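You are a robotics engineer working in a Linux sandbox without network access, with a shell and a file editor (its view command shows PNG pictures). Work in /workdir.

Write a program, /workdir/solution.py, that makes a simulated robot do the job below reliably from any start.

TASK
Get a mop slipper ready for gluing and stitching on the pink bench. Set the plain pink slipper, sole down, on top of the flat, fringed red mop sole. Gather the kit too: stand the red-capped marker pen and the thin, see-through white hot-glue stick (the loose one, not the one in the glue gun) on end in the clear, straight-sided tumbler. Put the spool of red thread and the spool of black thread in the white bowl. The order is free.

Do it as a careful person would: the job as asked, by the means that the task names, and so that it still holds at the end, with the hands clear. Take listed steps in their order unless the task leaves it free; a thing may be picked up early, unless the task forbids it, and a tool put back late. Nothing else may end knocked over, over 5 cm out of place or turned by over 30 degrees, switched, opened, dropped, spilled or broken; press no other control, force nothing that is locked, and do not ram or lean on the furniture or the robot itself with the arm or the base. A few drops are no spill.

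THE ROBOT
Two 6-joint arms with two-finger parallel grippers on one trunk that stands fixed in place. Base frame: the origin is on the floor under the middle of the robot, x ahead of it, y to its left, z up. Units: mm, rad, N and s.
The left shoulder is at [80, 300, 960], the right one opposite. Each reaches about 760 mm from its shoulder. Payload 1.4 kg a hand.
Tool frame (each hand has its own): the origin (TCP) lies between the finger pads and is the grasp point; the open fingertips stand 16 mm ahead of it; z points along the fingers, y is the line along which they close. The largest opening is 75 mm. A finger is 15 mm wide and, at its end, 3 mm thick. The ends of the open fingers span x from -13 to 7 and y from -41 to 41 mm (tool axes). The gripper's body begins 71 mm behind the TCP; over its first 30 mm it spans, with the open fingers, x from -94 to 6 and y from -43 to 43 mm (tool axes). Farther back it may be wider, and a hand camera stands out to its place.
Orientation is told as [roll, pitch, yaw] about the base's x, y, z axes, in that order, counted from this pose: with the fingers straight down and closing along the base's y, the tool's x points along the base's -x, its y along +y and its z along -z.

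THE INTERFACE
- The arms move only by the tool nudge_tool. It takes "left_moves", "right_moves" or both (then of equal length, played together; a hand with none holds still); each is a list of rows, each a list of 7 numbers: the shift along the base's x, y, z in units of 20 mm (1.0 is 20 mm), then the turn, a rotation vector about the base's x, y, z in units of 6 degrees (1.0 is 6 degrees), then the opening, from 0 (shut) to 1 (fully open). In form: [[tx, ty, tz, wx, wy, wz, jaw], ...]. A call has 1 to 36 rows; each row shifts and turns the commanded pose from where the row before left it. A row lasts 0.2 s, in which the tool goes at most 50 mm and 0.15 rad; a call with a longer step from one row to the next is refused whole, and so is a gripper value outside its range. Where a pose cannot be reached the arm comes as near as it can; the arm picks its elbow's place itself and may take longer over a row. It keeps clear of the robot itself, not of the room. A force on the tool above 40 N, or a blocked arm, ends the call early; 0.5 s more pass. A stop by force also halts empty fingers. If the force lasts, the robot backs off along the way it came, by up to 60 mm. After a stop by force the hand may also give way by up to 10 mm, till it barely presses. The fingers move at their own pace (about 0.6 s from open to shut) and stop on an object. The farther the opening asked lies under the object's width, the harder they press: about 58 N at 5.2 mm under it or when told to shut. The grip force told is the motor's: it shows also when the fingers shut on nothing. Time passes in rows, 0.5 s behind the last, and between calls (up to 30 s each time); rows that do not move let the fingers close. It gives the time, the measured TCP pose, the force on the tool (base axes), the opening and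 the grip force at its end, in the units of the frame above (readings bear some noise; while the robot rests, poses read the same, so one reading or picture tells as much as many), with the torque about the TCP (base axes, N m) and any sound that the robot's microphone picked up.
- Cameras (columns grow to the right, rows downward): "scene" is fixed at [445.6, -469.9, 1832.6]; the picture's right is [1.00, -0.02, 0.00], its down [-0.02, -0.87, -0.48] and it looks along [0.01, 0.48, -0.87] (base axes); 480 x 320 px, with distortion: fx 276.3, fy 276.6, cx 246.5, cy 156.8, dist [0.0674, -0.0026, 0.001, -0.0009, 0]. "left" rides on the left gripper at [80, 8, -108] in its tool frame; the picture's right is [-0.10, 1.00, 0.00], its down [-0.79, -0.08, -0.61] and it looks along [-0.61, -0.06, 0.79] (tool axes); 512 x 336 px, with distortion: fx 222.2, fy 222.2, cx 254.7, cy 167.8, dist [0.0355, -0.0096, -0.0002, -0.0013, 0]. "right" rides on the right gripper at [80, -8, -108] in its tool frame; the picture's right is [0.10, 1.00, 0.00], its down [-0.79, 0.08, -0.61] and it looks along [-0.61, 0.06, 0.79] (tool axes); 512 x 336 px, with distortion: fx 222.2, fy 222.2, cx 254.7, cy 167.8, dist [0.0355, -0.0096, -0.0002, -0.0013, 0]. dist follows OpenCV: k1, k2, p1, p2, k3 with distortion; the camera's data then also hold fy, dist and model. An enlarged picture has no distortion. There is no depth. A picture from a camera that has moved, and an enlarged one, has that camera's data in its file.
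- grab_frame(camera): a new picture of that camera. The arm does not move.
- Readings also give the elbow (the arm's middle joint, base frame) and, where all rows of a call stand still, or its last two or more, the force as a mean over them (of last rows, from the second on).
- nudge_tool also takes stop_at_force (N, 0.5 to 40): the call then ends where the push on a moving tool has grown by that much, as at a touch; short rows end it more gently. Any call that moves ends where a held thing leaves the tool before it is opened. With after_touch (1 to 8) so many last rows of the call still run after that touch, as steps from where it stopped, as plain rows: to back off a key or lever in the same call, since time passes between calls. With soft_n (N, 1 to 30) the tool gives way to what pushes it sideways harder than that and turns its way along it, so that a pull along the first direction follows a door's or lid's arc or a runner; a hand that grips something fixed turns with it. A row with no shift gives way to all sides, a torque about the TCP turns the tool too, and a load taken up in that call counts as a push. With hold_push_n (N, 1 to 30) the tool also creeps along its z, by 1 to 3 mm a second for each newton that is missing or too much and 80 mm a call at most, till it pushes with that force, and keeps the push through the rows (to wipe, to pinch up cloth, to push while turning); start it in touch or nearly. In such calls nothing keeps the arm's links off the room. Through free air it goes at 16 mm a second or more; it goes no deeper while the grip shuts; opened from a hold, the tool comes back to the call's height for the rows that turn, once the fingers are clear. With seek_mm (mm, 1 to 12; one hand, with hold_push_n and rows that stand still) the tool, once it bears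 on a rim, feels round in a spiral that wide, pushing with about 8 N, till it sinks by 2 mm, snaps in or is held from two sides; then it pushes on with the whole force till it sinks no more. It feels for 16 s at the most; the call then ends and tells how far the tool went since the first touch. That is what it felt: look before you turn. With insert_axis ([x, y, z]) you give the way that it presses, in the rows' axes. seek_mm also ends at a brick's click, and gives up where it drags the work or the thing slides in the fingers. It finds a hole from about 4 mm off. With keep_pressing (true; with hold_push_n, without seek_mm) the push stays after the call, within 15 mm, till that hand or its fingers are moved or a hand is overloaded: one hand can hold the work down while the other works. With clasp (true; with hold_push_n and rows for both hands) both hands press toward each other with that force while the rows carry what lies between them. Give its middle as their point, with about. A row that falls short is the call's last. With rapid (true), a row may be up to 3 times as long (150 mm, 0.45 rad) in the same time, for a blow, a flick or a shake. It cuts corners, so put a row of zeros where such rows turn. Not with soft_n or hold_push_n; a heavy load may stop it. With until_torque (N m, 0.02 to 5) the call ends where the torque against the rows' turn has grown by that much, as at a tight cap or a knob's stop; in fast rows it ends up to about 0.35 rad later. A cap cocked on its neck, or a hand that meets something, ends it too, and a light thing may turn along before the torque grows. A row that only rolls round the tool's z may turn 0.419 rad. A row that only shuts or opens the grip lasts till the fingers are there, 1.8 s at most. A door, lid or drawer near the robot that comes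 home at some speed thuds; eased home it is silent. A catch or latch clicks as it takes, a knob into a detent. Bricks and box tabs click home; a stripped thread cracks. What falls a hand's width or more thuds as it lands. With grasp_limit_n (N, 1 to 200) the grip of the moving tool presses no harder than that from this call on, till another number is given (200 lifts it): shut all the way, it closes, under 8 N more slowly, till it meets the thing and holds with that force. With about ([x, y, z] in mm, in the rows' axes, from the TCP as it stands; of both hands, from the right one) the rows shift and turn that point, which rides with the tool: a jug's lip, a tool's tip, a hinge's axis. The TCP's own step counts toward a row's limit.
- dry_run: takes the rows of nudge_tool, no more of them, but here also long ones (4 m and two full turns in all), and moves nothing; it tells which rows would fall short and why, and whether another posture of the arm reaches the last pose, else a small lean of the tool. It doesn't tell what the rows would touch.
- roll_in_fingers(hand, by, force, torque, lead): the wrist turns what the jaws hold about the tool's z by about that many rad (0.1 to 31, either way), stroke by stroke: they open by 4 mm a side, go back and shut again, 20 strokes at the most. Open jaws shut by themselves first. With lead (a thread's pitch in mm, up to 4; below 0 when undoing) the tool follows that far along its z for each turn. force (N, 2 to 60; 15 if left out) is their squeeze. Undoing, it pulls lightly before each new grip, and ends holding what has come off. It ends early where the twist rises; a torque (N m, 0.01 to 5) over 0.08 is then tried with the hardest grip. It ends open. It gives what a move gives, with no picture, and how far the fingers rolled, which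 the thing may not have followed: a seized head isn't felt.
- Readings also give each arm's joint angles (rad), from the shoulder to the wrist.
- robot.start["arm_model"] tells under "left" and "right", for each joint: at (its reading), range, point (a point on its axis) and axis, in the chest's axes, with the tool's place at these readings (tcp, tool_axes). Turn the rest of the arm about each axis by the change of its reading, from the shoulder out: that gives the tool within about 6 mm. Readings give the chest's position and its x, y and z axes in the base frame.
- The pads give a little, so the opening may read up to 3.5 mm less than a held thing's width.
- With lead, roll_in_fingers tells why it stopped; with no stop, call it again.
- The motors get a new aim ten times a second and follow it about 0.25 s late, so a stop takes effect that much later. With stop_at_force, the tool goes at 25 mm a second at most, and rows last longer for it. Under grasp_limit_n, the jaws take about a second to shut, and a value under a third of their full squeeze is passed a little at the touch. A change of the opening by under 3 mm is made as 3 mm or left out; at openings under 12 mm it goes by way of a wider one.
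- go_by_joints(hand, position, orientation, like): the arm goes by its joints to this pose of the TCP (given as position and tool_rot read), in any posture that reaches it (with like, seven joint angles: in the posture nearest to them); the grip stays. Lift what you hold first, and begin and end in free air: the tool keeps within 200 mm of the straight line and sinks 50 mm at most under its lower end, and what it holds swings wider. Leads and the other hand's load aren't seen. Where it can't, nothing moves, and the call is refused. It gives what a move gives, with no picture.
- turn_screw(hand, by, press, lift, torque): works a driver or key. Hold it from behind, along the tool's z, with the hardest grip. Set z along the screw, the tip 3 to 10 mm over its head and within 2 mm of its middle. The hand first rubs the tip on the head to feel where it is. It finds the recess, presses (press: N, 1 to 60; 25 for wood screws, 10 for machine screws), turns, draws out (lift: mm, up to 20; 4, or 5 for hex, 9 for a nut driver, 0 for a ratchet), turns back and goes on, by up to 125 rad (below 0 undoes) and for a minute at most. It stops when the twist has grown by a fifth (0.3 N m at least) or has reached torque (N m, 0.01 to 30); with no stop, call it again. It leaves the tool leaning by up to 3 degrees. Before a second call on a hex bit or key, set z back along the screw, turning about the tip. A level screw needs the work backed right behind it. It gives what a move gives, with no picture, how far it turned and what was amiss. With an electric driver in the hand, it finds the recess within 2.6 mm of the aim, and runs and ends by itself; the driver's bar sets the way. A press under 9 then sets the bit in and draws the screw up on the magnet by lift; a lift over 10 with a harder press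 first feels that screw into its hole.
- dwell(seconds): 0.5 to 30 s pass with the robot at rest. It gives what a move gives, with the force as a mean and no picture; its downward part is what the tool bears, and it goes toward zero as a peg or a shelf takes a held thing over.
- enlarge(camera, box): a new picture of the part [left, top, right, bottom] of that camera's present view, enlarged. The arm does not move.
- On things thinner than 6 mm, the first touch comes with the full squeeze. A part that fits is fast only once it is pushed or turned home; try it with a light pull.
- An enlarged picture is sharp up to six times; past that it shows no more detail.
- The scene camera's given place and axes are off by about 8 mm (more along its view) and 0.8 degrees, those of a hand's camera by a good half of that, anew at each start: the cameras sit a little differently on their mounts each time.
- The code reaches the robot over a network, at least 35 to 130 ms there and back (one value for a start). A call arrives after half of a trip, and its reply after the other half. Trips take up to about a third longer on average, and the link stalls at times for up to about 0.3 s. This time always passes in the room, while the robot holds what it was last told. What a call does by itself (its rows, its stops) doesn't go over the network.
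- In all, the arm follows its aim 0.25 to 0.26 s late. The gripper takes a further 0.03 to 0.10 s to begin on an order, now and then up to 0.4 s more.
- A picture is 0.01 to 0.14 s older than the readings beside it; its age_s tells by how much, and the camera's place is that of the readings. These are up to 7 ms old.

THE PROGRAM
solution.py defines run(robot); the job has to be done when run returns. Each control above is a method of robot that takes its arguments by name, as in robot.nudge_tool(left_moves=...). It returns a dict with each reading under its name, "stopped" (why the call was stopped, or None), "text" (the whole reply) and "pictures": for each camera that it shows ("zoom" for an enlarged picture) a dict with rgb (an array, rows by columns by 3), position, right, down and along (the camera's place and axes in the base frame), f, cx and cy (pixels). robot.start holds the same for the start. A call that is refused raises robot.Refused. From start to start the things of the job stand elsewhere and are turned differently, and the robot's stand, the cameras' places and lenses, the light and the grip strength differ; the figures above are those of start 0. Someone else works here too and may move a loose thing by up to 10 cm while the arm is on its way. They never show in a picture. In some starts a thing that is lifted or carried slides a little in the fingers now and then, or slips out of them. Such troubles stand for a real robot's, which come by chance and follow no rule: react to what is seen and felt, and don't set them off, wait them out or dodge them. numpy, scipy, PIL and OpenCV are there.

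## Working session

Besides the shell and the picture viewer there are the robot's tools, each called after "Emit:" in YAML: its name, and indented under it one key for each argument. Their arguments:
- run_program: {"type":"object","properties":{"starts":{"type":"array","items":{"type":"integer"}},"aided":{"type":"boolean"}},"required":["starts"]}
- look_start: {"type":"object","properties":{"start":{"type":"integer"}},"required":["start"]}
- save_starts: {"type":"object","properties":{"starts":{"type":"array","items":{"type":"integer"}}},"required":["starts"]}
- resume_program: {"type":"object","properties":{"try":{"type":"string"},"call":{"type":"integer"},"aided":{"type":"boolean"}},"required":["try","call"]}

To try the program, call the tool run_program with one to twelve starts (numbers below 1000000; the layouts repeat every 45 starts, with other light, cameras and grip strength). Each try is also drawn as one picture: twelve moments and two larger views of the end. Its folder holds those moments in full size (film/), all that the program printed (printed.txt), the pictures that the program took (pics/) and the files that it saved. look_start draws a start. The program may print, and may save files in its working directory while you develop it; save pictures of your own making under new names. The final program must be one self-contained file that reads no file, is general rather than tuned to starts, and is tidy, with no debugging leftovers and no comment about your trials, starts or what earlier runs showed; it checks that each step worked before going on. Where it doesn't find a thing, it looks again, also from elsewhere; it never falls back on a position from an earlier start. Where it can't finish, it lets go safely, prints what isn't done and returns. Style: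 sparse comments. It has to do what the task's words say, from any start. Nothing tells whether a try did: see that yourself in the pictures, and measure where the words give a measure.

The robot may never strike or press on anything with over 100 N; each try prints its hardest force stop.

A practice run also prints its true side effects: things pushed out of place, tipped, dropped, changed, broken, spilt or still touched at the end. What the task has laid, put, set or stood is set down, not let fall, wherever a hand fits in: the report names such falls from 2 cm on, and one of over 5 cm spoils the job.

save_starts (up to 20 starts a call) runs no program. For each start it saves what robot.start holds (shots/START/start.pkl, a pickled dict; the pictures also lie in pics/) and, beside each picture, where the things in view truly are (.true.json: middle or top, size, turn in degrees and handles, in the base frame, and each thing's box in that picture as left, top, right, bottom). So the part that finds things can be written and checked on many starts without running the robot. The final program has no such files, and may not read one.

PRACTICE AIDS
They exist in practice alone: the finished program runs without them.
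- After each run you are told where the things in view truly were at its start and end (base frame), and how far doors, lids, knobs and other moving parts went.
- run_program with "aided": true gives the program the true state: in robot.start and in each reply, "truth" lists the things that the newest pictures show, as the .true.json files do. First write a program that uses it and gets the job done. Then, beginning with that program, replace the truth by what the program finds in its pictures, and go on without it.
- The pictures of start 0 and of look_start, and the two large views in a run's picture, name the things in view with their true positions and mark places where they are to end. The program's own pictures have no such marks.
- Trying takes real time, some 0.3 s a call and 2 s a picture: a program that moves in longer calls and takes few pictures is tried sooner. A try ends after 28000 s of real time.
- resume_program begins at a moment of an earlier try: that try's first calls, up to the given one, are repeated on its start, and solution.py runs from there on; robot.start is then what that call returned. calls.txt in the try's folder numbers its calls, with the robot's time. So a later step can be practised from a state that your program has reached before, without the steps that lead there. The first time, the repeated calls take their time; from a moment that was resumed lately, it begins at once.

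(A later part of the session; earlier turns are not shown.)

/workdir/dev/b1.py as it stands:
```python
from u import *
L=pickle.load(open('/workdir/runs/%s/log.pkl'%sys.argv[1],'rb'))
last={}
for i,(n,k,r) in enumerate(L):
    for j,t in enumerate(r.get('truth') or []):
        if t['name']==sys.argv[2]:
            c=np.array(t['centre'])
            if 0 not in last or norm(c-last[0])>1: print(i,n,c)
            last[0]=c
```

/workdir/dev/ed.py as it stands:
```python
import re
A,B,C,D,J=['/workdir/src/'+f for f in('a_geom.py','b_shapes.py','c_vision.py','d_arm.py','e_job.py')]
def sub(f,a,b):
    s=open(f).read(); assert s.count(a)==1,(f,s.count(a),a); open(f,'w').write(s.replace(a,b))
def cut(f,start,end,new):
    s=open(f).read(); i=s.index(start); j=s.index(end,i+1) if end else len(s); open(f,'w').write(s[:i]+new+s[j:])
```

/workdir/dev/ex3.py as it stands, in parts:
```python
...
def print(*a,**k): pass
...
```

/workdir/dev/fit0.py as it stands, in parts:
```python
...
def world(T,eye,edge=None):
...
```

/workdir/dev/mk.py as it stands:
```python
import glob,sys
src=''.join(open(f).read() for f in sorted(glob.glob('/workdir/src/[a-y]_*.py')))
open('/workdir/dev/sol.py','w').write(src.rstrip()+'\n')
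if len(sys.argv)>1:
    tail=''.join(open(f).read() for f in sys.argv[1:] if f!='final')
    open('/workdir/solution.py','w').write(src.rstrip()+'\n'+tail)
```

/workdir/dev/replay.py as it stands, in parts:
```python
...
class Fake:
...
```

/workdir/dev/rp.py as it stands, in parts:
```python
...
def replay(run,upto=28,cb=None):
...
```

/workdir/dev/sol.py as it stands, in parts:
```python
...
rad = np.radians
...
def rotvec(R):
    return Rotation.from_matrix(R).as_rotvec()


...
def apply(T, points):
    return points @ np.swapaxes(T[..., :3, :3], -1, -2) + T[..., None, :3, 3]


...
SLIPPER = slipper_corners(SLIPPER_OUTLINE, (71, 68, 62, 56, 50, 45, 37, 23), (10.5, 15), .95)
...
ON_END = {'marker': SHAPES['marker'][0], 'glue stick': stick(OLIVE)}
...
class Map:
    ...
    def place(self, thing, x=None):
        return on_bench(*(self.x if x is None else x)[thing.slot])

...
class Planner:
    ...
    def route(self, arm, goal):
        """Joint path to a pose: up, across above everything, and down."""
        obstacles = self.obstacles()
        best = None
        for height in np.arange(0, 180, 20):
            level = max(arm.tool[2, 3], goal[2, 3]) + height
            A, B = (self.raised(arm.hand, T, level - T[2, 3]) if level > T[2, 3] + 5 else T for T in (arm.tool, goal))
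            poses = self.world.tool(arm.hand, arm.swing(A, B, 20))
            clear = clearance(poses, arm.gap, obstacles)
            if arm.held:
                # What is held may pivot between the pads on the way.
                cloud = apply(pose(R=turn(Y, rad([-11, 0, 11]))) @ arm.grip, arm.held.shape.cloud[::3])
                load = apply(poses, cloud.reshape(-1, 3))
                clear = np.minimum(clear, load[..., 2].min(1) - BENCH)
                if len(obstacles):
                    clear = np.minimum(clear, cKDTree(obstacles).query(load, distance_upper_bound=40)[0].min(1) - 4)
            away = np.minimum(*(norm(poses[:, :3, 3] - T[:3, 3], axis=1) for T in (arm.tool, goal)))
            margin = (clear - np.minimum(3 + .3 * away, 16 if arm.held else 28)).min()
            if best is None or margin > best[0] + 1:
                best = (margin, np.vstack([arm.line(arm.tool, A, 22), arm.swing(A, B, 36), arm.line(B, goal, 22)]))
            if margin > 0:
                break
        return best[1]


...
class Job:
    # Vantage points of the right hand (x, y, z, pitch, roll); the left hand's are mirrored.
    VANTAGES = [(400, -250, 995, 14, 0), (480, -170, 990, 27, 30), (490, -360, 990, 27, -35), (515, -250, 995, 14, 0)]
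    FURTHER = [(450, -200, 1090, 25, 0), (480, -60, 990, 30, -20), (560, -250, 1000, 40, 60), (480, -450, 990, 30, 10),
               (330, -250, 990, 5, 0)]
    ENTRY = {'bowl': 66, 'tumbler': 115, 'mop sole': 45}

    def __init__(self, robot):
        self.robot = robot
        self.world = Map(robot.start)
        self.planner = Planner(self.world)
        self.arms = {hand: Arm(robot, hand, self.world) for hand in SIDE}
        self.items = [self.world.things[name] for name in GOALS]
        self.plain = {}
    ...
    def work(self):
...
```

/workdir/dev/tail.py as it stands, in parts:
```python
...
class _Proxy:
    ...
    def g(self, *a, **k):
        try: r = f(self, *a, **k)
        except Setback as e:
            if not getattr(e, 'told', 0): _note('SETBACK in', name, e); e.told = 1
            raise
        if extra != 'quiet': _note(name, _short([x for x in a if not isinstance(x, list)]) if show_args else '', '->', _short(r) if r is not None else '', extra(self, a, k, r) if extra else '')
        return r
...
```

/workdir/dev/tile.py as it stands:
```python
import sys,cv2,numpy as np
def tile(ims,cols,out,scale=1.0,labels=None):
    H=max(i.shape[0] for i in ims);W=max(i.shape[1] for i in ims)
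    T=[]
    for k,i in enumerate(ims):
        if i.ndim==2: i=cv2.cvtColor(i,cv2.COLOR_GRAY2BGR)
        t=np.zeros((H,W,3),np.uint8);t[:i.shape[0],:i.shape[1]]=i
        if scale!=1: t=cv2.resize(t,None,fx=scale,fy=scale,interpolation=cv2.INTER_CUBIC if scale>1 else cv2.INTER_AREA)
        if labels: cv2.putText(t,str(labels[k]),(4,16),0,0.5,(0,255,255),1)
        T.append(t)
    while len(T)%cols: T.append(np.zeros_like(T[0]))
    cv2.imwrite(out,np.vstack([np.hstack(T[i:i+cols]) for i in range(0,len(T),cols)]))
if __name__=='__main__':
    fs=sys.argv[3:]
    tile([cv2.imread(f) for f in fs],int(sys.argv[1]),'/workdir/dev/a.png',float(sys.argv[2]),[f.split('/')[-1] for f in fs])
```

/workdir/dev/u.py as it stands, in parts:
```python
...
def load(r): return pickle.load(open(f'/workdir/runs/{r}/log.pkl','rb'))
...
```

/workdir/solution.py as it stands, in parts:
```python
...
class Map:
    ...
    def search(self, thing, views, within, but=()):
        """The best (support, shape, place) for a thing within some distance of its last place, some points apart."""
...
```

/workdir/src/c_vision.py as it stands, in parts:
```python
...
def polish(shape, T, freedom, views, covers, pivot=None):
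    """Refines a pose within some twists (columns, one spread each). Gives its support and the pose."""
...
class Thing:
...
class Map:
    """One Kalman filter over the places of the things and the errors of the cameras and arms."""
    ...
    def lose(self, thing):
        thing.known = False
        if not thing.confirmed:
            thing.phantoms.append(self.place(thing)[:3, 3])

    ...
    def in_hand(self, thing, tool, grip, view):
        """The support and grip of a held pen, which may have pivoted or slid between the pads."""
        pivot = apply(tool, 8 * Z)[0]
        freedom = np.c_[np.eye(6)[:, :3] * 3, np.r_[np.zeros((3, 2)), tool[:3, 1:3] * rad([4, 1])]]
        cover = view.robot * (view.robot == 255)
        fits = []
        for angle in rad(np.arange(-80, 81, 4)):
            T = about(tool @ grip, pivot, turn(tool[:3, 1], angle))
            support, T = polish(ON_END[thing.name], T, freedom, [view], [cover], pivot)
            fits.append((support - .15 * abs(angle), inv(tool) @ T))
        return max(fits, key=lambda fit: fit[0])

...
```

```bash
cd /workdir/dev; cp ../solution_030.py.bak ../solution.py; for s in 4070 4081; do python3 b1.py 033_start$s 'mop sole'; python3 - <<E
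import re
N=open('/workdir/runs/033_start$s/notes.txt').read().split('\n')
a=next(i for i,l in enumerate(N) if 'choose' in l); b=next(i for i,l in enumerate(N) if 'in_place [slipper' in l and 'True' in l)
for l in N[a:b+1]:
    if 'fuse' in l:
        l=re.sub(r'(bowl|marke|red s|black|tumbl|glue ):\[[^]]*\] ?','',l)
        if '->' in l[-5:]: continue
    if re.search(r' (look|take|deliver|set_down|withdraw) ',l) and 'SETBACK' not in l: continue
    print(re.sub(' +',' ',l)[:175])
E
done
```

```text
0 start [644. 382. 808.]
48 nudge_tool [633. 421. 808.]
51 nudge_tool [628. 436. 808.]
54 nudge_tool [628. 439. 808.]
58 nudge_tool [637. 441. 808.]
 33 choose -> [left,slipper,direct] 
 33 taking [left,slipper,False] -> Move(c0.4 p[617.1 163.9 850.4] pitch28 gap75) 
 34 travel [left,[617.1 163.9 920.4]] -> err [-0.1 -1.5 1.1] gap 74.9 
 36 fuse [left] -> mop s:[0.92,0.44] slipp:[0.91,0.65] 
 36 fuse [scene] -> mop s:[0.70,0.75] slipp:[0.92,0.96] 
 36 search [slipper,25] -> [0.85,S,[632.6 165. 800. ]] 
 36 taking [left,slipper,False] -> Move(c3.4 p[616.9 164.1 850.4] pitch28 gap75) 
 37 go [[616.9 164.1 920.4]] -> err [ 0.9 -1.8 0.1] F [-1.5, -0.4, -1.4] gap 74.9 n=2 
 37 approach [left,slipper,f,70] -> Move(c3.4 p[616.9 164.1 850.4] pitch28 gap75) 
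 39 go [[616.9 164.1 891.1]] -> err [-1. 0.7 -2.3] F [-2.4, 0.0, -1.9] gap 74.9 n=2 
 41 fuse [left] -> mop s:[0.85,0.47] slipp:[0.87,0.47] 
 41 fuse [scene] -> mop s:[0.72,0.69] slipp:[0.91,0.95] 
 41 search [slipper,25] -> [0.82,S,[632.5 165. 800. ]] 
 41 last_look [left,slipper,Move(c3.4 p[616.9 164.1 850.4] pitch28 gap75)] -> [616.8 164.2 850.4] 
 42 go [[616.8 164.2 891.1]] -> err [-0.3 0.7 -1.7] F [6.6, -1.7, 0.8] gap 74.9 n=1.2 
 45 go [[616.8 164.2 850.4],7] -> err [ 1.4 -0.1 1.9] F [-6.6, 3.1, 1.2] gap 74.9 n=2 
 46 set_jaw [0] -> gap 36.3 at [615.7 164.8 850.3]
 47 set_jaw [0] -> gap 35.5 at [615. 165. 850.8]
 48 go [[615. 165. 895.8],10] -> err [-3.3 0.9 -7.7] F [-2.0, 0.7, -3.1] gap 35.5 n=None TRUE [629.0, 162.0, 871.0] foot 835 tilt 1 yaw 2 d=[-0.1 -4.9 -7. ]
 49 travel [left,[622.8 379.7 917.7]] -> err [-0.1 -3. 2.6] gap 35.1 TRUE [638.0, 371.0, 897.0] foot 808 tilt 25 yaw -5 d=[ -2.6 -4.6 -14.1]
 51 fuse [scene] -> mop s:[0.37,0.68] 
 51 search [mop sole,140] -> [0.65,S,[631.1 414. 800. ]] 
 51 fuse [left] -> mop s:[0.82,0.23] 
 51 fuse [scene] -> mop s:[0.73,0.62] 
 52 travel [left,[614.4 410.4 917.7]] -> err [ 2.1 -0.8 3.6] gap 35.1 TRUE [633.0, 407.0, 899.0] foot 816 tilt 22 yaw 10 d=[ -0.9 -6.1 -12.6]
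 54 fuse [scene] -> mop s:[0.51,0.68] 
 54 search [mop sole,140] -> [0.83,S,[626.5 429.5 800. ]] 
 54 fuse [scene] -> mop s:[0.98,0.65] 
 58 go [[609.8 424. 917.7]] -> err [-2.8 0.9 -2.2] F [7.9, 1.3, 0.3] gap 35.1 n=2 TRUE [624.0, 425.0, 893.0] foot 817 tilt 18 yaw 16 d=[ 0.4 -5.4 -12.4]
 58 approach [left,mop sole,f,45] -> Move(c2.9 p[609.8 424. 872.7] pitch28 gap75) 
 60 go [[609.8 424. 884.7],12] -> err [-0.4 0.4 1.4] F [-0.5, 0.1, 1.7] gap 35.1 n=1.5 TRUE [628.0, 425.0, 867.0] foot 816 tilt 7 yaw 14 d=[ 1.8 -4.8 -9.2]
 62 fuse [left] -> mop s:[0.39,0.11] 
 62 fuse [scene] -> mop s:[0.69,0.60] 
 62 search [mop sole,140] -> [0.77,S,[636.6 434.5 800. ]] 
 62 fuse [left] -> mop s:[0.96,0.11] 
 62 fuse [scene] -> mop s:[0.97,0.60] 
 62 SETBACK in last_look the mop sole has moved
 63 go [[609.4 424.5 925.8],12] -> err [-5. -1.7 -7.8] F [-8.4, -1.8, -2.9] gap 35.1 n=None TRUE [622.0, 422.0, 898.0] foot 842 tilt 9 yaw 14 d=[ 1.2 -6.1 -9.5]
 64 travel [left,[615. 165. 895.8]] -> err [-0.2 -0.8 -0.3] gap 35.1 TRUE [633.0, 159.0, 877.0] foot 828 tilt 6 yaw 0 d=[ 0.4 -6.2 -8.9]
 72 fuse [scene] -> mop s:[1.00,0.06] 
 72 fuse [scene] -> mop s:[0.67,0.46] 
 72 fuse [scene] -> mop s:[0.68,0.75] 
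 72 fuse [scene] -> mop s:[1.00,0.09] 
 72 fuse [scene] -> mop s:[1.00,0.07] 
 72 fuse [scene] -> mop s:[0.68,0.75] 
 72 fuse [scene] -> mop s:[0.67,0.74] 
 72 look_around [] -> 
 73 travel [left,[619.8 427.6 917.7]] -> err [-3.9 -0.7 -2.9] gap 35.1 TRUE [635.0, 427.0, 896.0] foot 846 tilt 7 yaw 16 d=[ 2.4 -5.9 -9.1]
 75 fuse [scene] -> mop s:[0.95,0.67] 
 76 go [[619.9 427.8 917.7]] -> err [ 0.1 0.2 -1.6] F [-5.0, -1.9, -2.3] gap 35.1 n=2 TRUE [639.0, 428.0, 897.0] foot 849 tilt 6 yaw 16 d=[ 2.2 -6. -9.7]
 76 approach [left,mop sole,f,45] -> Move(c2.0 p[619.9 427.8 872.7] pitch28 gap75) 
 77 go [[619.9 427.8 884.7],12] -> err [ 0.6 -0.1 0.4] F [-5.4, -1.3, 0.3] gap 35.1 n=1.5 TRUE [639.0, 428.0, 866.0] foot 816 tilt 6 yaw 16 d=[ 2. -5.6 -9.2]
 79 fuse [left] -> mop s:[0.18,0.10] 
 79 fuse [scene] -> mop s:[0.98,0.59] 
 79 search [mop sole,25] -> [0.73,S,[637.8 434.5 800. ]] 
 79 last_look [left,mop sole,Move(c2.0 p[619.9 427.8 872.7] pitch28 gap75)] -> [620.1 427.9 872.7] 
 80 go [[620.1 427.9 872.7],5] -> err [-0.4 3.7 -4.1] F [9.0, 2.1, 0.4] gap 36.3 n=None TRUE [638.0, 435.0, 852.0] foot 816 tilt 2 yaw 16 d=[ 1.8 -2.7 -6.7]
 81 set_jaw [75.00] -> gap 74.9 at [619.8 430.6 868.2]
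 82 go [[619.8 430.6 933.2],12] -> err [-0.1 -0.3 -0.7] F [15.7, 4.4, 3.1] gap 74.9 n=None 
 82 let_go [left,75.00,mop sole] -> 
 83 travel [left,[235. 300. 975.]] -> err [-1.7 0.8 2. ] gap 74.9 
 84 fuse [scene] -> mop s:[0.97,0.60] slipp:[0.97,1.00] 
 84 in_place [slipper,scene] -> True 
0 start [576. 389. 808.]
50 nudge_tool [572. 424. 808.]
53 nudge_tool [571. 430. 808.]
59 nudge_tool [566. 429. 808.]
60 nudge_tool [564. 429. 808.]
 33 choose -> [left,slipper,direct] 
 33 taking [left,slipper,False] -> Move(c2.4 p[618.5 173.3 850.4] pitch28 gap75) 
 34 travel [left,[618.5 173.3 920.4]] -> err [-2.9 -0.5 2.4] gap 75.1 
 36 fuse [left] -> mop s:[0.98,0.30] slipp:[1.00,0.35] 
 36 fuse [scene] -> mop s:[1.00,0.77] slipp:[0.91,0.57] 
 36 taking [left,slipper,False] -> Move(c5.4 p[618.3 173.5 850.4] pitch28 gap75) 
 37 go [[618.3 173.5 920.4]] -> err [ 0.2 -1.5 -0.3] F [-7.8, 1.5, -2.0] gap 75.1 n=2 
 37 approach [left,slipper,f,70] -> Move(c5.4 p[618.3 173.5 850.4] pitch28 gap75) 
 39 go [[618.3 173.5 891.1]] -> err [-0.3 1. -1.4] F [-0.6, 0.0, -1.2] gap 75.1 n=2 
 41 fuse [left] -> mop s:[0.93,0.31] slipp:[0.95,0.32] 
 41 fuse [scene] -> mop s:[1.00,0.77] slipp:[0.93,0.55] 
 41 last_look [left,slipper,Move(c5.4 p[618.3 173.5 850.4] pitch28 gap75)] -> [618.2 173.4 850.4] 
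 42 go [[618.2 173.4 891.1]] -> err [-0.3 0.3 -1.4] F [-0.7, -0.6, -2.1] gap 75.1 n=1.2 
 45 go [[618.2 173.4 850.4],7] -> err [ 1. -0.1 2.7] F [-5.5, 2.0, 2.5] gap 75.1 n=2 
 46 set_jaw [0] -> gap 60.5 at [619.8 173.2 852. ]
 47 set_jaw [0] -> gap 47.8 at [619.6 173.6 851.4]
 48 set_jaw [0] -> gap 37.0 at [619.4 173.5 850.6]
 49 set_jaw [0] -> gap 37.0 at [619.4 173.6 850.4]
 50 go [[619.4 173.6 895.4],10] -> err [-2.4 -0.7 -6. ] F [0.0, 0.7, -2.2] gap 37.3 n=None TRUE [607.0, 167.0, 872.0] foot 835 tilt 1 yaw -175 d=[ 3.2 -4.9 -7.4]
 51 travel [left,[588.1 390.6 917.4]] -> err [ 1.5 -4.2 -1. ] gap 37.0 TRUE [583.0, 378.0, 894.0] foot 810 tilt 23 yaw -158 d=[ 6.1 -3.9 -12.8]
 53 fuse [scene] -> mop s:[0.12,0.59] 
 53 search [mop sole,140] -> [0.84,S,[569.9 421.7 800. ]] 
 53 fuse [left] -> mop s:[1.00,0.14] 
 53 fuse [scene] -> mop s:[0.98,0.64] 
 54 travel [left,[583.4 422.8 917.4]] -> err [-0.8 2.4 5.9] gap 37.0 TRUE [574.0, 419.0, 901.0] foot 818 tilt 22 yaw -171 d=[ 4.8 -4.7 -12.6]
 56 fuse [scene] -> mop s:[0.82,0.64] 
 56 search [mop sole,25] -> [0.81,S,[568.3 426.9 800. ]] 
 59 go [[583.1 423.6 917.4]] -> err [1.1 0. 0.1] F [3.5, 1.4, 0.6] gap 37.0 n=2 TRUE [576.0, 418.0, 895.0] foot 816 tilt 20 yaw -171 d=[ 5.2 -4.1 -12.8]
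 59 approach [left,mop sole,f,45] -> Move(c2.1 p[583.1 423.6 872.4] pitch28 gap75) 
 63 go [[583.1 423.6 884.4],12] -> err [-1.9 -0.3 -3.7] F [10.0, 2.4, 0.6] gap 37.0 n=1.5 TRUE [571.0, 417.0, 862.0] foot 816 tilt 5 yaw -172 d=[ 3.2 -4.7 -9.1]
 65 fuse [scene] -> mop s:[0.73,0.68] 
 65 search [mop sole,25] -> [0.82,S,[562.1 425.6 800. ]] 
 65 fuse [scene] -> mop s:[0.97,0.67] 
 65 last_look [left,mop sole,Move(c2.1 p[583.1 423.6 872.4] pitch28 gap75)] -> [575.7 426.5 872.4] 
 66 go [[575.7 426.5 872.4],5] -> err [-0.8 -0.7 -3.8] F [13.0, 2.3, 0.4] gap 36.7 n=None TRUE [564.0, 420.0, 850.0] foot 816 tilt 0 yaw -175 d=[ 2.6 -5. -9. ]
 67 set_jaw [75.00] -> gap 74.8 at [575.2 424.9 868.9]
 68 go [[575.2 424.9 933.9],12] -> err [-1.3 1.1 -1.8] F [-6.3, -1.9, -2.4] gap 74.8 n=None 
 68 let_go [left,75.00,mop sole] -> 
 69 travel [left,[235. 300. 975.]] -> err [-0.5 1.7 0.6] gap 74.8 
 70 fuse [scene] -> mop s:[1.00,0.77] slipp:[0.93,1.00] 
 70 in_place [slipper,scene] -> True 
```

```bash
cd /workdir/dev; python3 - <<'E'
import re,glob,numpy as np
out=[]
for f in sorted(glob.glob('/workdir/runs/*/notes.txt')):
    N=open(f).read().split('\n'); cur=None; T=[]
    for l in N:
        m=re.search(r'choose +-> \[\w+,([a-z ]+),',l)
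        if m: cur=m[1]
        m=re.search(r' travel .*TRUE.*foot (\d+) tilt (\d+)',l)
        if m and cur=='slipper': T.append(int(m[2]))
    if T: out.append((f.split('/')[3].replace('_start',':'),T))
print(len(out), np.bincount([min(max(t),60)//4 for n,t in out]))
print([o for o in out if max(o[1])>=12])
P=[]
for f in sorted(glob.glob('/workdir/runs/*/notes.txt')):
    for l in open(f):
        m=re.search(r'in_hand +-> \[([\d.]+),.*turn \[([^\]]*)\]',l)
        if m and float(m[1])>.5:
            a=abs(float(m[2].split()[1]))
            if a>10: P.append(round(a))
print(sorted(P))
E
python3 - <<'E'
from u import *
L=load('033_start4070'); print([t for t in L[51][2]['truth'] if 'slipper' in t['name']])
E
grep -E "choose|SETBACK" ../runs/033_start4077/notes.txt | cut -c1-100
```

```text
125 [92 22  4  3  0  3  1]
[('017:26', [13]), ('019:29', [12]), ('020:36', [23]), ('025:176', [15]), ('026:2034', [23]), ('033:4070', [25, 22, 6, 7]), ('033:4081', [23, 22])]
[]
[{'name': 'right-foot plain slipper', 'centre': [633.0, 407.0, 899.0], 'size': [270.0, 104.0, 69.0], 'yaw': 10.0, 'tilt': 22, 'foot_top_z': [816.0, 982.0]}]
 79 choose  -> [left,slipper,direct] 
113 choose  -> [right,red spool,direct] 
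149 choose  -> [right,black spool,direct] 
181 choose  ->  
189 choose  -> [right,glue stick,direct] 
221 choose  -> [right,marker,direct] 
250 choose  ->  
```

```bash
cd /workdir/dev; cat > g6.py <<'E'
"""collects views of the held slipper"""
import os; os.environ['OMP_NUM_THREADS']=os.environ['OPENBLAS_NUM_THREADS']='1'
from u import *
import sol, replay, glob, copy
from multiprocessing import Pool
cv2.setNumThreads(1)
def one(f):
    L=pickle.load(open(f,'rb')); r=replay.Fake(L); job=sol.Job(r); out=[]
    cu=job.close_up
    def close_up(t):
        v=cu(t); a=job.arms['left']
        if a.held and a.held.name=='slipper':
            tr=[x for x in L[r.i-1][2].get('truth') or [] if 'slipper' in x['name']]
            out.append((f.split('/')[3][9:],r.i,a.tool,a.grip.copy(),v,tr,job.world.place(t)))
        elif out: raise replay.End()
        return v
    job.close_up=close_up
    try: job.work()
    except replay.End: pass
    for o in out: o[4].slopes={}
    return out
if __name__=='__main__':
    with Pool(2) as p: R=sum(p.map(one,sorted(glob.glob('/workdir/runs/033_*/log.pkl')),1),[])
    pickle.dump(R,open('slip.pkl','wb')); print(len(R))
E
timeout 575 python3 g6.py; grep -E "glue|tumbl" ../runs/033_start4077/notes.txt | awk '$1<=45 || ($1>=181 && $1<=190)' | grep -vE "in_tumbler|in_place" | sed -E 's/(mop s|bowl|slipp|marke|red s|black):\[[^]]*\] ?//g' | cut -c1-100 | head -36
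```

```text
28
 14 search [tumbler,inf] -> [0.83,S,[ 689.3 -327.3  800. ]] 
 14 search [glue stick,inf] -> [0.94,lying,[ 560.2 -205.2  800. ]] 
 14 fuse [scene] -> tumbl:[0.85,1.00] glue :[0.99,1.00] 
 14 fuse [scene] -> tumbl:[0.85,1.00] glue :[0.96,1.00] 
 14 fuse [scene] -> glue :[0.99,1.00] 
 14 fuse [scene] -> tumbl:[0.85,1.00] glue :[0.96,1.00] 
 14 fuse [scene] -> tumbl:[0.85,1.00] glue :[0.96,1.00] 
 14 fuse [scene] -> glue :[1.00,0.33] 
 22 fuse [left] -> glue :[0.81,1.00] 
 22 fuse [left] -> glue :[0.85,0.43] 
 22 fuse [left] -> glue :[0.62,0.62] 
 22 fuse [left] -> glue :[0.80,0.29] 
 31 fuse [right] -> glue :[0.95,1.00] 
 31 fuse [right] -> glue :[0.84,1.00] 
 31 fuse [right] -> tumbl:[0.14,1.00] glue :[0.87,1.00] 
 31 fuse [right] -> tumbl:[0.28,0.21] glue :[0.84,1.00] 
 31 search [tumbler,140] -> [0.00,None,None] 
 31 search [tumbler,inf] -> [0.00,None,None] 
 41 fuse [scene] -> glue :[0.92,1.00] 
 41 fuse [scene] -> glue :[0.93,1.00] 
 41 fuse [scene] -> glue :[0.95,1.00] 
 41 fuse [scene] -> glue :[0.92,1.00] 
 41 fuse [scene] -> glue :[0.93,1.00] 
 41 fuse [scene] -> glue :[1.00,0.36] 
 41 search [tumbler,inf] -> [0.00,None,None] 
 43 fuse [right] -> glue :[0.92,1.00] 
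 43 search [tumbler,inf] -> [0.00,None,None] 
 45 fuse [right] -> glue :[0.87,1.00] 
 45 search [tumbler,inf] -> [0.00,None,None] 
181 fuse [scene] -> glue :[0.89,1.00] 
189 fuse [scene] -> glue :[0.91,1.00] 
189 fuse [scene] -> glue :[0.92,1.00] 
189 fuse [scene] -> glue :[0.92,1.00] 
189 fuse [scene] -> glue :[0.92,1.00] 
189 fuse [scene] -> glue :[0.92,1.00] 
189 fuse [scene] -> glue :[1.00,0.33] 
```

```bash
cd /workdir/dev; cat > e9.py <<'E'
from ed import *
sub(C,"""        if not thing.confirmed:
            thing.phantoms""","""        if thing.tries and not thing.confirmed:
            thing.phantoms""")
sub(C,"The support and grip of a held pen,","The support and grip of a held thing,")
sub(C,"polish(ON_END[thing.name], T, freedom","polish(ON_END.get(thing.name, thing.shape), T, freedom")
E
python3 e9.py; python3 mk.py; cat > g7.py <<'E'
from u import *
R=pickle.load(open('slip.pkl','rb'))
th=Thing('slipper',0)
for n,i,tool,grip,v,tr,mop in R:
    t0=time.time(); s,g=Map.in_hand(None,th,tool,grip,v); T=tool@g
    print(n,i,'z%.0f'%tool[2,3],'true',[t['tilt'] for t in tr],'est %.0f sup %.2f'%(np.degrees(np.arccos(T[2,2])),s),'turn',np.degrees(rotvec(g[:3,:3]@grip[:3,:3].T)).round(),'low %.0f'%apply(T,SLIPPER)[:,2].min(),[t['foot_top_z'][0] for t in tr],'%.1fs'%(time.time()-t0))
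E
python3 g7.py
```

```text
4070 49 z920 true [25] est 33 sup 0.18 turn [-0. 35.  0.] low 803 [808.0] 1.5s
4070 52 z921 true [22] est 26 sup 0.37 turn [-0. 27.  0.] low 817 [816.0] 2.0s
4070 60 z886 true [7] est 11 sup 0.54 turn [ 0. 11. -0.] low 818 [816.0] 1.8s
4070 73 z915 true [7] est 11 sup 0.38 turn [ 0. 11. -0.] low 847 [846.0] 1.6s
4070 77 z885 true [6] est 10 sup 0.55 turn [ 0. 11. -0.] low 817 [816.0] 1.2s
4073 50 z913 true [3] est 6 sup 0.12 turn [-0. -5. -0.] low 860 [857.0] 0.9s
4073 56 z884 true [1] est 5 sup 0.13 turn [-0. -5. -0.] low 834 [832.0] 0.7s
4074 51 z917 true [2] est 11 sup 0.12 turn [-0. 13.  0.] low 854 [862.0] 0.9s
4074 58 z886 true [1] est 3 sup 0.38 turn [ 0. -3.  0.] low 838 [833.0] 0.8s
4075 51 z901 true [3] est 4 sup 0.29 turn [-0.  3.  0.] low 855 [847.0] 1.4s
4075 58 z879 true [1] est 5 sup 0.39 turn [ 0.  5. -0.] low 832 [828.0] 1.1s
4076 57 z911 true [1] est 5 sup 0.11 turn [-0.  4.  0.] low 861 [859.0] 0.9s
4076 64 z882 true [2] est 4 sup 0.24 turn [ 0.  4. -0.] low 833 [828.0] 0.9s
4077 99 z917 true [1] est 22 sup 0.09 turn [ 0. 23. -0.] low 823 [864.0] 0.9s
4077 106 z881 true [1] est 5 sup 0.35 turn [ 0.  5. -0.] low 827 [827.0] 1.6s
4078 50 z914 true [2] est 32 sup 0.11 turn [ 0. 31. -0.] low 799 [863.0] 1.2s
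4078 57 z879 true [1] est 2 sup 0.52 turn [-0.  2. -0.] low 835 [829.0] 1.4s
4079 54 z920 true [9] est 15 sup 0.27 turn [ -0. -11.  -0.] low 849 [860.0] 1.0s
4079 61 z890 true [6] est 6 sup 0.40 turn [0. 1. 0.] low 845 [830.0] 0.8s
4080 52 z920 true [4] est 22 sup 0.17 turn [ 0. 22. -0.] low 824 [861.0] 0.9s
4080 57 z883 true [4] est 1 sup 0.32 turn [ 0.  1. -0.] low 837 [824.0] 0.9s
4081 51 z916 true [23] est 26 sup 0.10 turn [  0. -26.   0.] low 813 [810.0] 1.0s
4081 54 z923 true [22] est 23 sup 0.11 turn [  0. -23.   0.] low 825 [818.0] 1.0s
4081 63 z881 true [5] est 1 sup 0.28 turn [0. 0. 0.] low 839 [816.0] 0.7s
4082 55 z918 true [4] est 1 sup 0.18 turn [-0.  2. -0.] low 875 [859.0] 1.0s
4082 61 z890 true [3] est 0 sup 0.27 turn [-0.  2.  0.] low 848 [832.0] 0.8s
4083 52 z903 true [3] est 8 sup 0.42 turn [-0.  7.  0.] low 844 [846.0] 0.9s
4083 59 z879 true [2] est 7 sup 0.58 turn [ 0.  7. -0.] low 823 [826.0] 0.9s
```

```bash
cd /workdir/dev; cat > e10.py <<'E'
from ed import *
sub(C,"The support and grip of a held thing,","The support and grip of a held pen,")
sub(C,"polish(ON_END.get(thing.name, thing.shape), T, freedom","polish(ON_END[thing.name], T, freedom")
sub(D,"rad([-11, 0, 11])","rad([-32, -16, 0, 16, 32])")
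sub(J,"'mop sole': 45}","'mop sole': 80}")
E
python3 e10.py; python3 mk.py tail.py; awk 'length>120' sol.py; cat s.py | head -30
```

```text
"""verdict per run: python3 dev/s.py PREFIX"""
import sys,glob,pickle,re,numpy as np
def verdict(d):
    L=pickle.load(open(d+'/log.pkl','rb')); N=open(d+'/notes.txt').read()
    out=[];bad=[]
    T=L[-1][2].get('truth') or []
    g=lambda n:[t for t in T if t['name']==n]
    xy=lambda a,b:np.hypot(*(np.array(a['centre'])-b['centre'])[:2])
    if T:
        try:
            s,m=g('right-foot plain slipper')[0],g('mop sole')[0]
            dy=(s['yaw']-m['yaw']+180)%360-180
            out.append('sl %2.0f/%4.0f/%d'%(xy(s,m),dy,s['tilt']))
            if xy(s,m)>25 or min(abs(dy),180-abs(dy))>15 or s['tilt']>8 or not 812<s['foot_top_z'][0]<820: bad.append('slipper')
        except IndexError: bad.append('slipper?')
        b=g('white bowl')
        for s in g('thread spool'):
            out.append('sp %2.0f/%2d'%(xy(s,b[0]),s['tilt']))
            if xy(s,b[0])>60 or s['foot_top_z'][0]>850: bad.append('spool')
        if len(g('thread spool'))<2: bad.append('spool?')
        t=g('tumbler')
        for n in('marker pen','glue stick'):
            if (not g(n) or not t): (out if n=='glue stick' and 'glue' not in open(d+'/printed.txt').read() else bad).append(n[:2]+'?');continue
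            s=g(n)[0]; out.append('%s %2.0f/%d/%.0f'%(n[:2],xy(s,t[0]),s['tilt'],s['foot_top_z'][0]-800))
            if xy(s,t[0])>30 or s['tilt']<45 or s['foot_top_z'][0]>830 or t[0]['tilt']>5: bad.append(n)
    sb=re.findall(r'SETBACK in \w+ (.*)',N)
    pr=open(d+'/printed.txt').read().strip().replace('\n','; ')
    return '%-14s %s | %s | t%.0f %s %s %s %s'%(d.split('/')[-1],'OK ' if T and not bad else 'BAD '+','.join(bad) if T else '?',' '.join(out),L[-1][2].get('t',0) or next(r['t'] for n,k,r in L[::-1] if 't' in r),re.findall(r'cpu \d+',N)[-1],'CRASH' if 'Traceback' in N else '',[x[:40] for x in sb] or '',pr[:90])
if __name__=='__main__':
    for p in sys.argv[1:]:
```

Emit:
run_program:
  starts: [4070,4081,4077,2034,4084,4085,4086,4087,4088,4090]
  aided: true

```text
start 4070: the program ran to its end; ended at 348 s after 179 calls; force stops 0; side effects: none; picture: runs/034_start4070/film.png
truly, at the start (base frame, mm): thread spool middle [659.0, -106.0, 821.0], turned -153.0 degrees; white bowl middle [533.0, -42.0, 831.0], turned -87.0 degrees; thread spool middle [679.0, -275.0, 821.0], turned 37.0 degrees; glue stick middle [486.0, -177.0, 803.0], turned 167.0 degrees; tumbler middle [555.0, -260.0, 855.0], turned 114.0 degrees; marker pen middle [612.0, -386.0, 809.0], turned 164.0 degrees; right-foot plain slipper middle [636.0, 164.0, 834.0], turned 3.0 degrees; mop sole middle [644.0, 382.0, 808.0], turned 177.0 degrees; mending drawer middle [670.0, -333.0, 673.0], slid to 0.0 (shut 0.0, open 340.0); craft drawer middle [670.0, 200.0, 673.0], slid to 0.0 (shut 0.0, open 340.0)
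truly, at the end (base frame, mm): thread spool middle [551.0, -45.0, 828.0], turned -102.0 degrees; white bowl middle [533.0, -42.0, 831.0], turned -87.0 degrees; thread spool middle [512.0, -40.0, 828.0], turned -20.0 degrees; glue stick middle [555.0, -280.0, 858.0], turned -96.0 degrees; tumbler middle [555.0, -260.0, 855.0], turned 114.0 degrees; marker pen middle [552.0, -254.0, 877.0], turned 19.0 degrees; right-foot plain slipper middle [641.0, 376.0, 850.0], turned -4.0 degrees; mop sole middle [644.0, 382.0, 808.0], turned 177.0 degrees
truly, parts that move: mending drawer slides from 0 (shut) to 340 (open) mm: 0 at the start, 0 to 0 on the way, 0 at the end; craft drawer slides from 0 (shut) to 340 (open) mm: 0 at the start, 0 to 0 on the way, 0 at the end; glue gun trigger slides from 0 (shut) to 14 (open) mm: -0 at the start, -0 to -0 on the way, -0 at the end; loaded glue stick slides from 0 (shut) to 80 (open) mm: 0 at the start, 0 to 0 on the way, 0 at the end

start 4081: the program ran to its end; ended at 353 s after 183 calls; force stops 0; side effects: none; picture: runs/034_start4081/film.png
truly, at the start (base frame, mm): thread spool middle [666.0, -199.0, 821.0], turned -142.0 degrees; white bowl middle [667.0, -3.0, 831.0], turned 101.0 degrees; thread spool middle [546.0, -74.0, 821.0], turned 156.0 degrees; glue stick middle [510.0, -218.0, 803.0], turned -163.0 degrees; tumbler middle [662.0, -355.0, 855.0], turned 159.0 degrees; marker pen middle [505.0, -436.0, 809.0], turned -105.0 degrees; right-foot plain slipper middle [608.0, 174.0, 834.0], turned -175.0 degrees; mop sole middle [576.0, 389.0, 808.0], turned 19.0 degrees; mending drawer middle [670.0, -283.0, 673.0], slid to 0.0 (shut 0.0, open 340.0); craft drawer middle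 [670.0, 250.0, 673.0], slid to 0.0 (shut 0.0, open 340.0)
truly, at the end (base frame, mm): thread spool middle [652.0, -11.0, 828.0], turned -115.0 degrees; white bowl middle [667.0, -3.0, 831.0], turned 101.0 degrees; thread spool middle [688.0, -18.0, 831.0], turned -171.0 degrees; tumbler middle [662.0, -355.0, 855.0], turned 159.0 degrees; marker pen middle [656.0, -348.0, 876.0], turned -5.0 degrees; right-foot plain slipper middle [575.0, 386.0, 850.0], turned -160.0 degrees; mop sole middle [576.0, 389.0, 808.0], turned 19.0 degrees
truly, parts that move: mending drawer slides from 0 (shut) to 340 (open) mm: 0 at the start, 0 to 0 on the way, 0 at the end; craft drawer slides from 0 (shut) to 340 (open) mm: 0 at the start, 0 to 0 on the way, 0 at the end; glue gun trigger slides from 0 (shut) to 14 (open) mm: -0 at the start, -0 to -0 on the way, -0 at the end; loaded glue stick slides from 0 (shut) to 80 (open) mm: 0 at the start, 0 to 0 on the way, 0 at the end; glue gun switch slides from 0 (shut) to 12 (open) mm: 0 at the start, 0 to 0 on the way, 0 at the end

start 4077: the program ran to its end; ended at 365 s after 203 calls; force stops 0; side effects: none; picture: runs/034_start4077/film.png
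truly, at the start (base frame, mm): thread spool middle [712.0, -223.0, 821.0], turned 153.0 degrees; white bowl middle [632.0, -5.0, 831.0], turned 122.0 degrees; thread spool middle [501.0, -55.0, 821.0], turned -78.0 degrees; glue stick middle [578.0, -213.0, 803.0], turned 12.0 degrees; tumbler middle [702.0, -338.0, 855.0], turned -82.0 degrees; marker pen middle [466.0, -171.0, 809.0], turned -94.0 degrees; right-foot plain slipper middle [600.0, 161.0, 834.0], turned 0.0 degrees; mop sole middle [663.0, 348.0, 808.0], turned 3.0 degrees; mending drawer middle [670.0, -283.0, 673.0], slid to 0.0 (shut 0.0, open 340.0); craft drawer middle [670.0, 250.0, 673.0], slid to 0.0 (shut 0.0, open 340.0)
truly, at the end (base frame, mm): thread spool middle [639.0, 14.0, 828.0], turned -165.0 degrees; white bowl middle [632.0, -5.0, 831.0], turned 122.0 degrees; thread spool middle [619.0, -10.0, 828.0], turned -80.0 degrees; tumbler middle [702.0, -338.0, 855.0], turned -82.0 degrees; marker pen middle [695.0, -331.0, 877.0], turned -26.0 degrees; right-foot plain slipper middle [661.0, 348.0, 850.0], turned 2.0 degrees; mop sole middle [663.0, 348.0, 808.0], turned 3.0 degrees
truly, parts that move: mending drawer slides from 0 (shut) to 340 (open) mm: 0 at the start, 0 to 0 on the way, 0 at the end; craft drawer slides from 0 (shut) to 340 (open) mm: 0 at the start, 0 to 0 on the way, 0 at the end; glue gun trigger slides from 0 (shut) to 14 (open) mm: -0 at the start, -0 to -0 on the way, -0 at the end; loaded glue stick slides from 0 (shut) to 80 (open) mm: 0 at the start, 0 to 0 on the way, 0 at the end; glue gun switch slides from 0 (shut) to 12 (open) mm: 0 at the start, 0 to 0 on the way, 0 at the end

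start 2034: the program ran to its end; ended at 397 s after 214 calls; force stops 0; side effects: none; picture: runs/034_start2034/film.png
truly, at the start (base frame, mm): thread spool middle [756.0, -96.0, 821.0], turned 135.0 degrees; white bowl middle [710.0, 33.0, 831.0], turned -159.0 degrees; thread spool middle [534.0, -147.0, 821.0], turned -25.0 degrees; glue stick middle [538.0, -43.0, 803.0], turned -68.0 degrees; tumbler middle [774.0, -225.0, 855.0], turned 124.0 degrees; marker pen middle [553.0, -372.0, 809.0], turned 63.0 degrees; right-foot plain slipper middle [733.0, 231.0, 834.0], turned 178.0 degrees; mop sole middle [742.0, 443.0, 808.0], turned -162.0 degrees; craft drawer middle [720.0, 300.0, 673.0], slid to 0.0 (shut 0.0, open 340.0); mending drawer middle [720.0, -233.0, 673.0], slid to 0.0 (shut 0.0, open 340.0)
truly, at the end (base frame, mm): thread spool middle [703.0, 11.0, 828.0], turned 150.0 degrees; white bowl middle [710.0, 33.0, 831.0], turned -159.0 degrees; thread spool middle [728.0, 25.0, 828.0], turned -4.0 degrees; glue stick middle [773.0, -244.0, 858.0], turned -97.0 degrees; tumbler middle [774.0, -225.0, 855.0], turned 124.0 degrees; marker pen middle [773.0, -213.0, 877.0], turned -108.0 degrees; right-foot plain slipper middle [737.0, 441.0, 850.0], turned -164.0 degrees; mop sole middle [741.0, 443.0, 808.0], turned -162.0 degrees
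truly, parts that move: craft drawer slides from 0 (shut) to 340 (open) mm: 0 at the start, 0 to 0 on the way, 0 at the end; mending drawer slides from 0 (shut) to 340 (open) mm: 0 at the start, 0 to 0 on the way, 0 at the end; glue gun trigger slides from 0 (shut) to 14 (open) mm: -0 at the start, -0 to -0 on the way, -0 at the end; glue gun switch slides from 0 (shut) to 12 (open) mm: 0 at the start, 0 to 0 on the way, 0 at the end; loaded glue stick slides from 0 (shut) to 80 (open) mm: 0 at the start, 0 to 0 on the way, 0 at the end

start 4084: the program ran to its end; ended at 432 s after 202 calls; force stops 0; side effects: none; picture: runs/034_start4084/film.png
truly, at the start (base frame, mm): thread spool middle [773.0, -152.0, 821.0], turned -33.0 degrees; white bowl middle [536.0, 4.0, 831.0], turned -175.0 degrees; thread spool middle [656.0, -65.0, 821.0], turned -111.0 degrees; glue stick middle [540.0, -203.0, 803.0], turned 95.0 degrees; tumbler middle [626.0, -387.0, 855.0], turned -70.0 degrees; marker pen middle [498.0, -336.0, 809.0], turned -54.0 degrees; right-foot plain slipper middle [640.0, 166.0, 834.0], turned -5.0 degrees; mop sole middle [549.0, 429.0, 808.0], turned -108.0 degrees; mending drawer middle [670.0, -283.0, 673.0], slid to 0.0 (shut 0.0, open 340.0); craft drawer middle [670.0, 250.0, 673.0], slid to 0.0 (shut 0.0, open 340.0)
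truly, at the end (base frame, mm): thread spool middle [541.0, 20.0, 828.0], turned -13.0 degrees; white bowl middle [536.0, 4.0, 831.0], turned -175.0 degrees; thread spool middle [530.0, -16.0, 828.0], turned -90.0 degrees; glue stick middle [637.0, -400.0, 857.0], turned 157.0 degrees; tumbler middle [626.0, -387.0, 855.0], turned -70.0 degrees; marker pen middle [629.0, -373.0, 877.0], turned 56.0 degrees; right-foot plain slipper middle [539.0, 428.0, 850.0], turned 72.0 degrees; mop sole middle [549.0, 429.0, 808.0], turned -108.0 degrees
truly, parts that move: mending drawer slides from 0 (shut) to 340 (open) mm: 0 at the start, 0 to 0 on the way, 0 at the end; craft drawer slides from 0 (shut) to 340 (open) mm: 0 at the start, 0 to 0 on the way, 0 at the end; glue gun trigger slides from 0 (shut) to 14 (open) mm: -0 at the start, -0 to -0 on the way, -0 at the end; glue gun switch slides from 0 (shut) to 12 (open) mm: 0 at the start, 0 to 0 on the way, 0 at the end; loaded glue stick slides from 0 (shut) to 80 (open) mm: 0 at the start, 0 to 0 on the way, 0 at the end

start 4085: the program ran to its end; ended at 393 s after 204 calls; force stops 0; side effects: none; picture: runs/034_start4085/film.png
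truly, at the start (base frame, mm): thread spool middle [720.0, -239.0, 821.0], turned 68.0 degrees; white bowl middle [515.0, -29.0, 831.0], turned 100.0 degrees; thread spool middle [655.0, -169.0, 821.0], turned 45.0 degrees; tumbler middle [676.0, -335.0, 855.0], turned 103.0 degrees; marker pen middle [535.0, -320.0, 809.0], turned -50.0 degrees; right-foot plain slipper middle [649.0, 158.0, 834.0], turned -12.0 degrees; mop sole middle [586.0, 464.0, 808.0], turned 108.0 degrees; mending drawer middle [670.0, -283.0, 673.0], slid to 0.0 (shut 0.0, open 340.0); craft drawer middle [670.0, 250.0, 673.0], slid to 0.0 (shut 0.0, open 340.0)
truly, at the end (base frame, mm): thread spool middle [530.0, -23.0, 828.0], turned 113.0 degrees; white bowl middle [515.0, -29.0, 831.0], turned 100.0 degrees; thread spool middle [501.0, -39.0, 828.0], turned 74.0 degrees; tumbler middle [676.0, -335.0, 855.0], turned 103.0 degrees; marker pen middle [669.0, -341.0, 876.0], turned -4.0 degrees; right-foot plain slipper middle [584.0, 464.0, 850.0], turned 102.0 degrees; mop sole middle [586.0, 464.0, 808.0], turned 108.0 degrees
truly, parts that move: mending drawer slides from 0 (shut) to 340 (open) mm: 0 at the start, 0 to 0 on the way, 0 at the end; craft drawer slides from 0 (shut) to 340 (open) mm: 0 at the start, 0 to 0 on the way, 0 at the end; glue gun trigger slides from 0 (shut) to 14 (open) mm: -0 at the start, -0 to -0 on the way, -0 at the end; glue gun switch slides from 0 (shut) to 12 (open) mm: 0 at the start, 0 to 0 on the way, 0 at the end; loaded glue stick slides from 0 (shut) to 80 (open) mm: 0 at the start, 0 to 0 on the way, 0 at the end

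start 4086: the program ran to its end; ended at 346 s after 187 calls; force stops 0; side effects: none; picture: runs/034_start4086/film.png
truly, at the start (base frame, mm): thread spool middle [701.0, -95.0, 821.0], turned 62.0 degrees; white bowl middle [569.0, -16.0, 831.0], turned 3.0 degrees; thread spool middle [651.0, -131.0, 821.0], turned -88.0 degrees; glue stick middle [506.0, -165.0, 803.0], turned -63.0 degrees; tumbler middle [574.0, -305.0, 855.0], turned -56.0 degrees; marker pen middle [500.0, -300.0, 809.0], turned 90.0 degrees; right-foot plain slipper middle [619.0, 141.0, 834.0], turned -177.0 degrees; mop sole middle [746.0, 413.0, 808.0], turned -174.0 degrees; mending drawer middle [670.0, -283.0, 673.0], slid to 0.0 (shut 0.0, open 340.0); craft drawer middle [670.0, 250.0, 673.0], slid to 0.0 (shut 0.0, open 340.0)
truly, at the end (base frame, mm): thread spool middle [585.0, -8.0, 828.0], turned 54.0 degrees; white bowl middle [569.0, -16.0, 831.0], turned 3.0 degrees; thread spool middle [557.0, -25.0, 828.0], turned -86.0 degrees; tumbler middle [574.0, -305.0, 855.0], turned -56.0 degrees; marker pen middle [567.0, -303.0, 877.0], turned -29.0 degrees; right-foot plain slipper middle [738.0, 413.0, 850.0], turned -174.0 degrees; mop sole middle [746.0, 413.0, 808.0], turned -174.0 degrees
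truly, parts that move: mending drawer slides from 0 (shut) to 340 (open) mm: 0 at the start, 0 to 0 on the way, 0 at the end; craft drawer slides from 0 (shut) to 340 (open) mm: 0 at the start, 0 to 0 on the way, 0 at the end; glue gun trigger slides from 0 (shut) to 14 (open) mm: -0 at the start, -0 to -0 on the way, -0 at the end; glue gun switch slides from 0 (shut) to 12 (open) mm: 0 at the start, 0 to 0 on the way, 0 at the end

start 4087: the program ran to its end; ended at 349 s after 182 calls; force stops 0; side effects: none; picture: runs/034_start4087/film.png
truly, at the start (base frame, mm): thread spool middle [734.0, -131.0, 821.0], turned 59.0 degrees; white bowl middle [610.0, 0.0, 831.0], turned 95.0 degrees; thread spool middle [595.0, -183.0, 821.0], turned -94.0 degrees; glue stick middle [509.0, -162.0, 803.0], turned 112.0 degrees; tumbler middle [628.0, -374.0, 855.0], turned -82.0 degrees; marker pen middle [506.0, -355.0, 809.0], turned -87.0 degrees; right-foot plain slipper middle [600.0, 161.0, 834.0], turned 0.0 degrees; mop sole middle [646.0, 384.0, 808.0], turned 156.0 degrees; mending drawer middle [670.0, -283.0, 673.0], slid to 0.0 (shut 0.0, open 340.0); craft drawer middle [670.0, 250.0, 673.0], slid to 0.0 (shut 0.0, open 340.0)
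truly, at the end (base frame, mm): thread spool middle [630.0, -2.0, 828.0], turned 92.0 degrees; white bowl middle [610.0, 0.0, 831.0], turned 95.0 degrees; thread spool middle [600.0, -7.0, 828.0], turned -77.0 degrees; tumbler middle [628.0, -374.0, 855.0], turned -82.0 degrees; marker pen middle [629.0, -364.0, 877.0], turned -7.0 degrees; right-foot plain slipper middle [641.0, 389.0, 850.0], turned -24.0 degrees; mop sole middle [646.0, 384.0, 808.0], turned 156.0 degrees
truly, parts that move: mending drawer slides from 0 (shut) to 340 (open) mm: 0 at the start, 0 to 0 on the way, 0 at the end; craft drawer slides from 0 (shut) to 340 (open) mm: 0 at the start, 0 to 0 on the way, 0 at the end; glue gun trigger slides from 0 (shut) to 14 (open) mm: -0 at the start, -0 to -0 on the way, -0 at the end; glue gun switch slides from 0 (shut) to 12 (open) mm: 0 at the start, 0 to 0 on the way, 0 at the end; loaded glue stick slides from 0 (shut) to 80 (open) mm: 0 at the start, 0 to 0 on the way, 0 at the end

start 4088: the program ran to its end; ended at 356 s after 185 calls; force stops 0; side effects: none; picture: runs/034_start4088/film.png
truly, at the start (base frame, mm): thread spool middle [692.0, -49.0, 821.0], turned -5.0 degrees; white bowl middle [540.0, 30.0, 831.0], turned 0.0 degrees; thread spool middle [676.0, -143.0, 821.0], turned 89.0 degrees; glue stick middle [518.0, -94.0, 803.0], turned -16.0 degrees; tumbler middle [578.0, -192.0, 855.0], turned 128.0 degrees; marker pen middle [499.0, -307.0, 809.0], turned -6.0 degrees; right-foot plain slipper middle [615.0, 194.0, 834.0], turned 9.0 degrees; mop sole middle [673.0, 461.0, 808.0], turned -6.0 degrees; craft drawer middle [670.0, 300.0, 673.0], slid to 0.0 (shut 0.0, open 340.0); mending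 drawer middle [670.0, -233.0, 673.0], slid to 0.0 (shut 0.0, open 340.0)
truly, at the end (base frame, mm): thread spool middle [553.0, 39.0, 828.0], turned 8.0 degrees; white bowl middle [540.0, 30.0, 831.0], turned 0.0 degrees; thread spool middle [524.0, 18.0, 828.0], turned 134.0 degrees; glue stick middle [574.0, -179.0, 856.0], turned -84.0 degrees; tumbler middle [578.0, -192.0, 855.0], turned 128.0 degrees; marker pen middle [588.0, -193.0, 877.0], turned 33.0 degrees; right-foot plain slipper middle [669.0, 457.0, 850.0], turned -7.0 degrees; mop sole middle [673.0, 461.0, 808.0], turned -6.0 degrees
truly, parts that move: craft drawer slides from 0 (shut) to 340 (open) mm: 0 at the start, 0 to 0 on the way, 0 at the end; mending drawer slides from 0 (shut) to 340 (open) mm: 0 at the start, 0 to 0 on the way, 0 at the end; glue gun trigger slides from 0 (shut) to 14 (open) mm: -0 at the start, -0 to -0 on the way, -0 at the end; loaded glue stick slides from 0 (shut) to 80 (open) mm: 0 at the start, 0 to 0 on the way, 0 at the end; glue gun switch slides from 0 (shut) to 12 (open) mm: 0 at the start, 0 to 0 on the way, 0 at the end

start 4090: the program ran to its end; ended at 334 s after 179 calls; force stops 0; side effects: none; picture: runs/034_start4090/film.png
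truly, at the start (base frame, mm): thread spool middle [592.0, -209.0, 821.0], turned 118.0 degrees; white bowl middle [508.0, -2.0, 831.0], turned -98.0 degrees; thread spool middle [702.0, -163.0, 821.0], turned 76.0 degrees; glue stick middle [521.0, -297.0, 803.0], turned 10.0 degrees; tumbler middle [678.0, -280.0, 855.0], turned 163.0 degrees; marker pen middle [587.0, -366.0, 809.0], turned 4.0 degrees; right-foot plain slipper middle [582.0, 153.0, 834.0], turned 3.0 degrees; mop sole middle [767.0, 388.0, 808.0], turned 4.0 degrees; mending drawer middle [670.0, -283.0, 673.0], slid to 0.0 (shut 0.0, open 340.0); craft drawer middle [670.0, 250.0, 673.0], slid to 0.0 (shut 0.0, open 340.0)
truly, at the end (base frame, mm): thread spool middle [519.0, 6.0, 828.0], turned 143.0 degrees; white bowl middle [508.0, -2.0, 831.0], turned -98.0 degrees; thread spool middle [491.0, -15.0, 828.0], turned 106.0 degrees; tumbler middle [678.0, -280.0, 855.0], turned 163.0 degrees; marker pen middle [673.0, -289.0, 876.0], turned 70.0 degrees; right-foot plain slipper middle [764.0, 388.0, 850.0], turned 4.0 degrees; mop sole middle [767.0, 388.0, 808.0], turned 4.0 degrees
truly, parts that move: mending drawer slides from 0 (shut) to 340 (open) mm: 0 at the start, 0 to 0 on the way, 0 at the end; craft drawer slides from 0 (shut) to 340 (open) mm: 0 at the start, 0 to 0 on the way, 0 at the end; glue gun trigger slides from 0 (shut) to 14 (open) mm: -0 at the start, -0 to -0 on the way, -0 at the end; glue gun switch slides from 0 (shut) to 12 (open) mm: 0 at the start, 0 to 0 on the way, 0 at the end; loaded glue stick slides from 0 (shut) to 80 (open) mm: 0 at the start, 0 to 0 on the way, 0 at the end
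```

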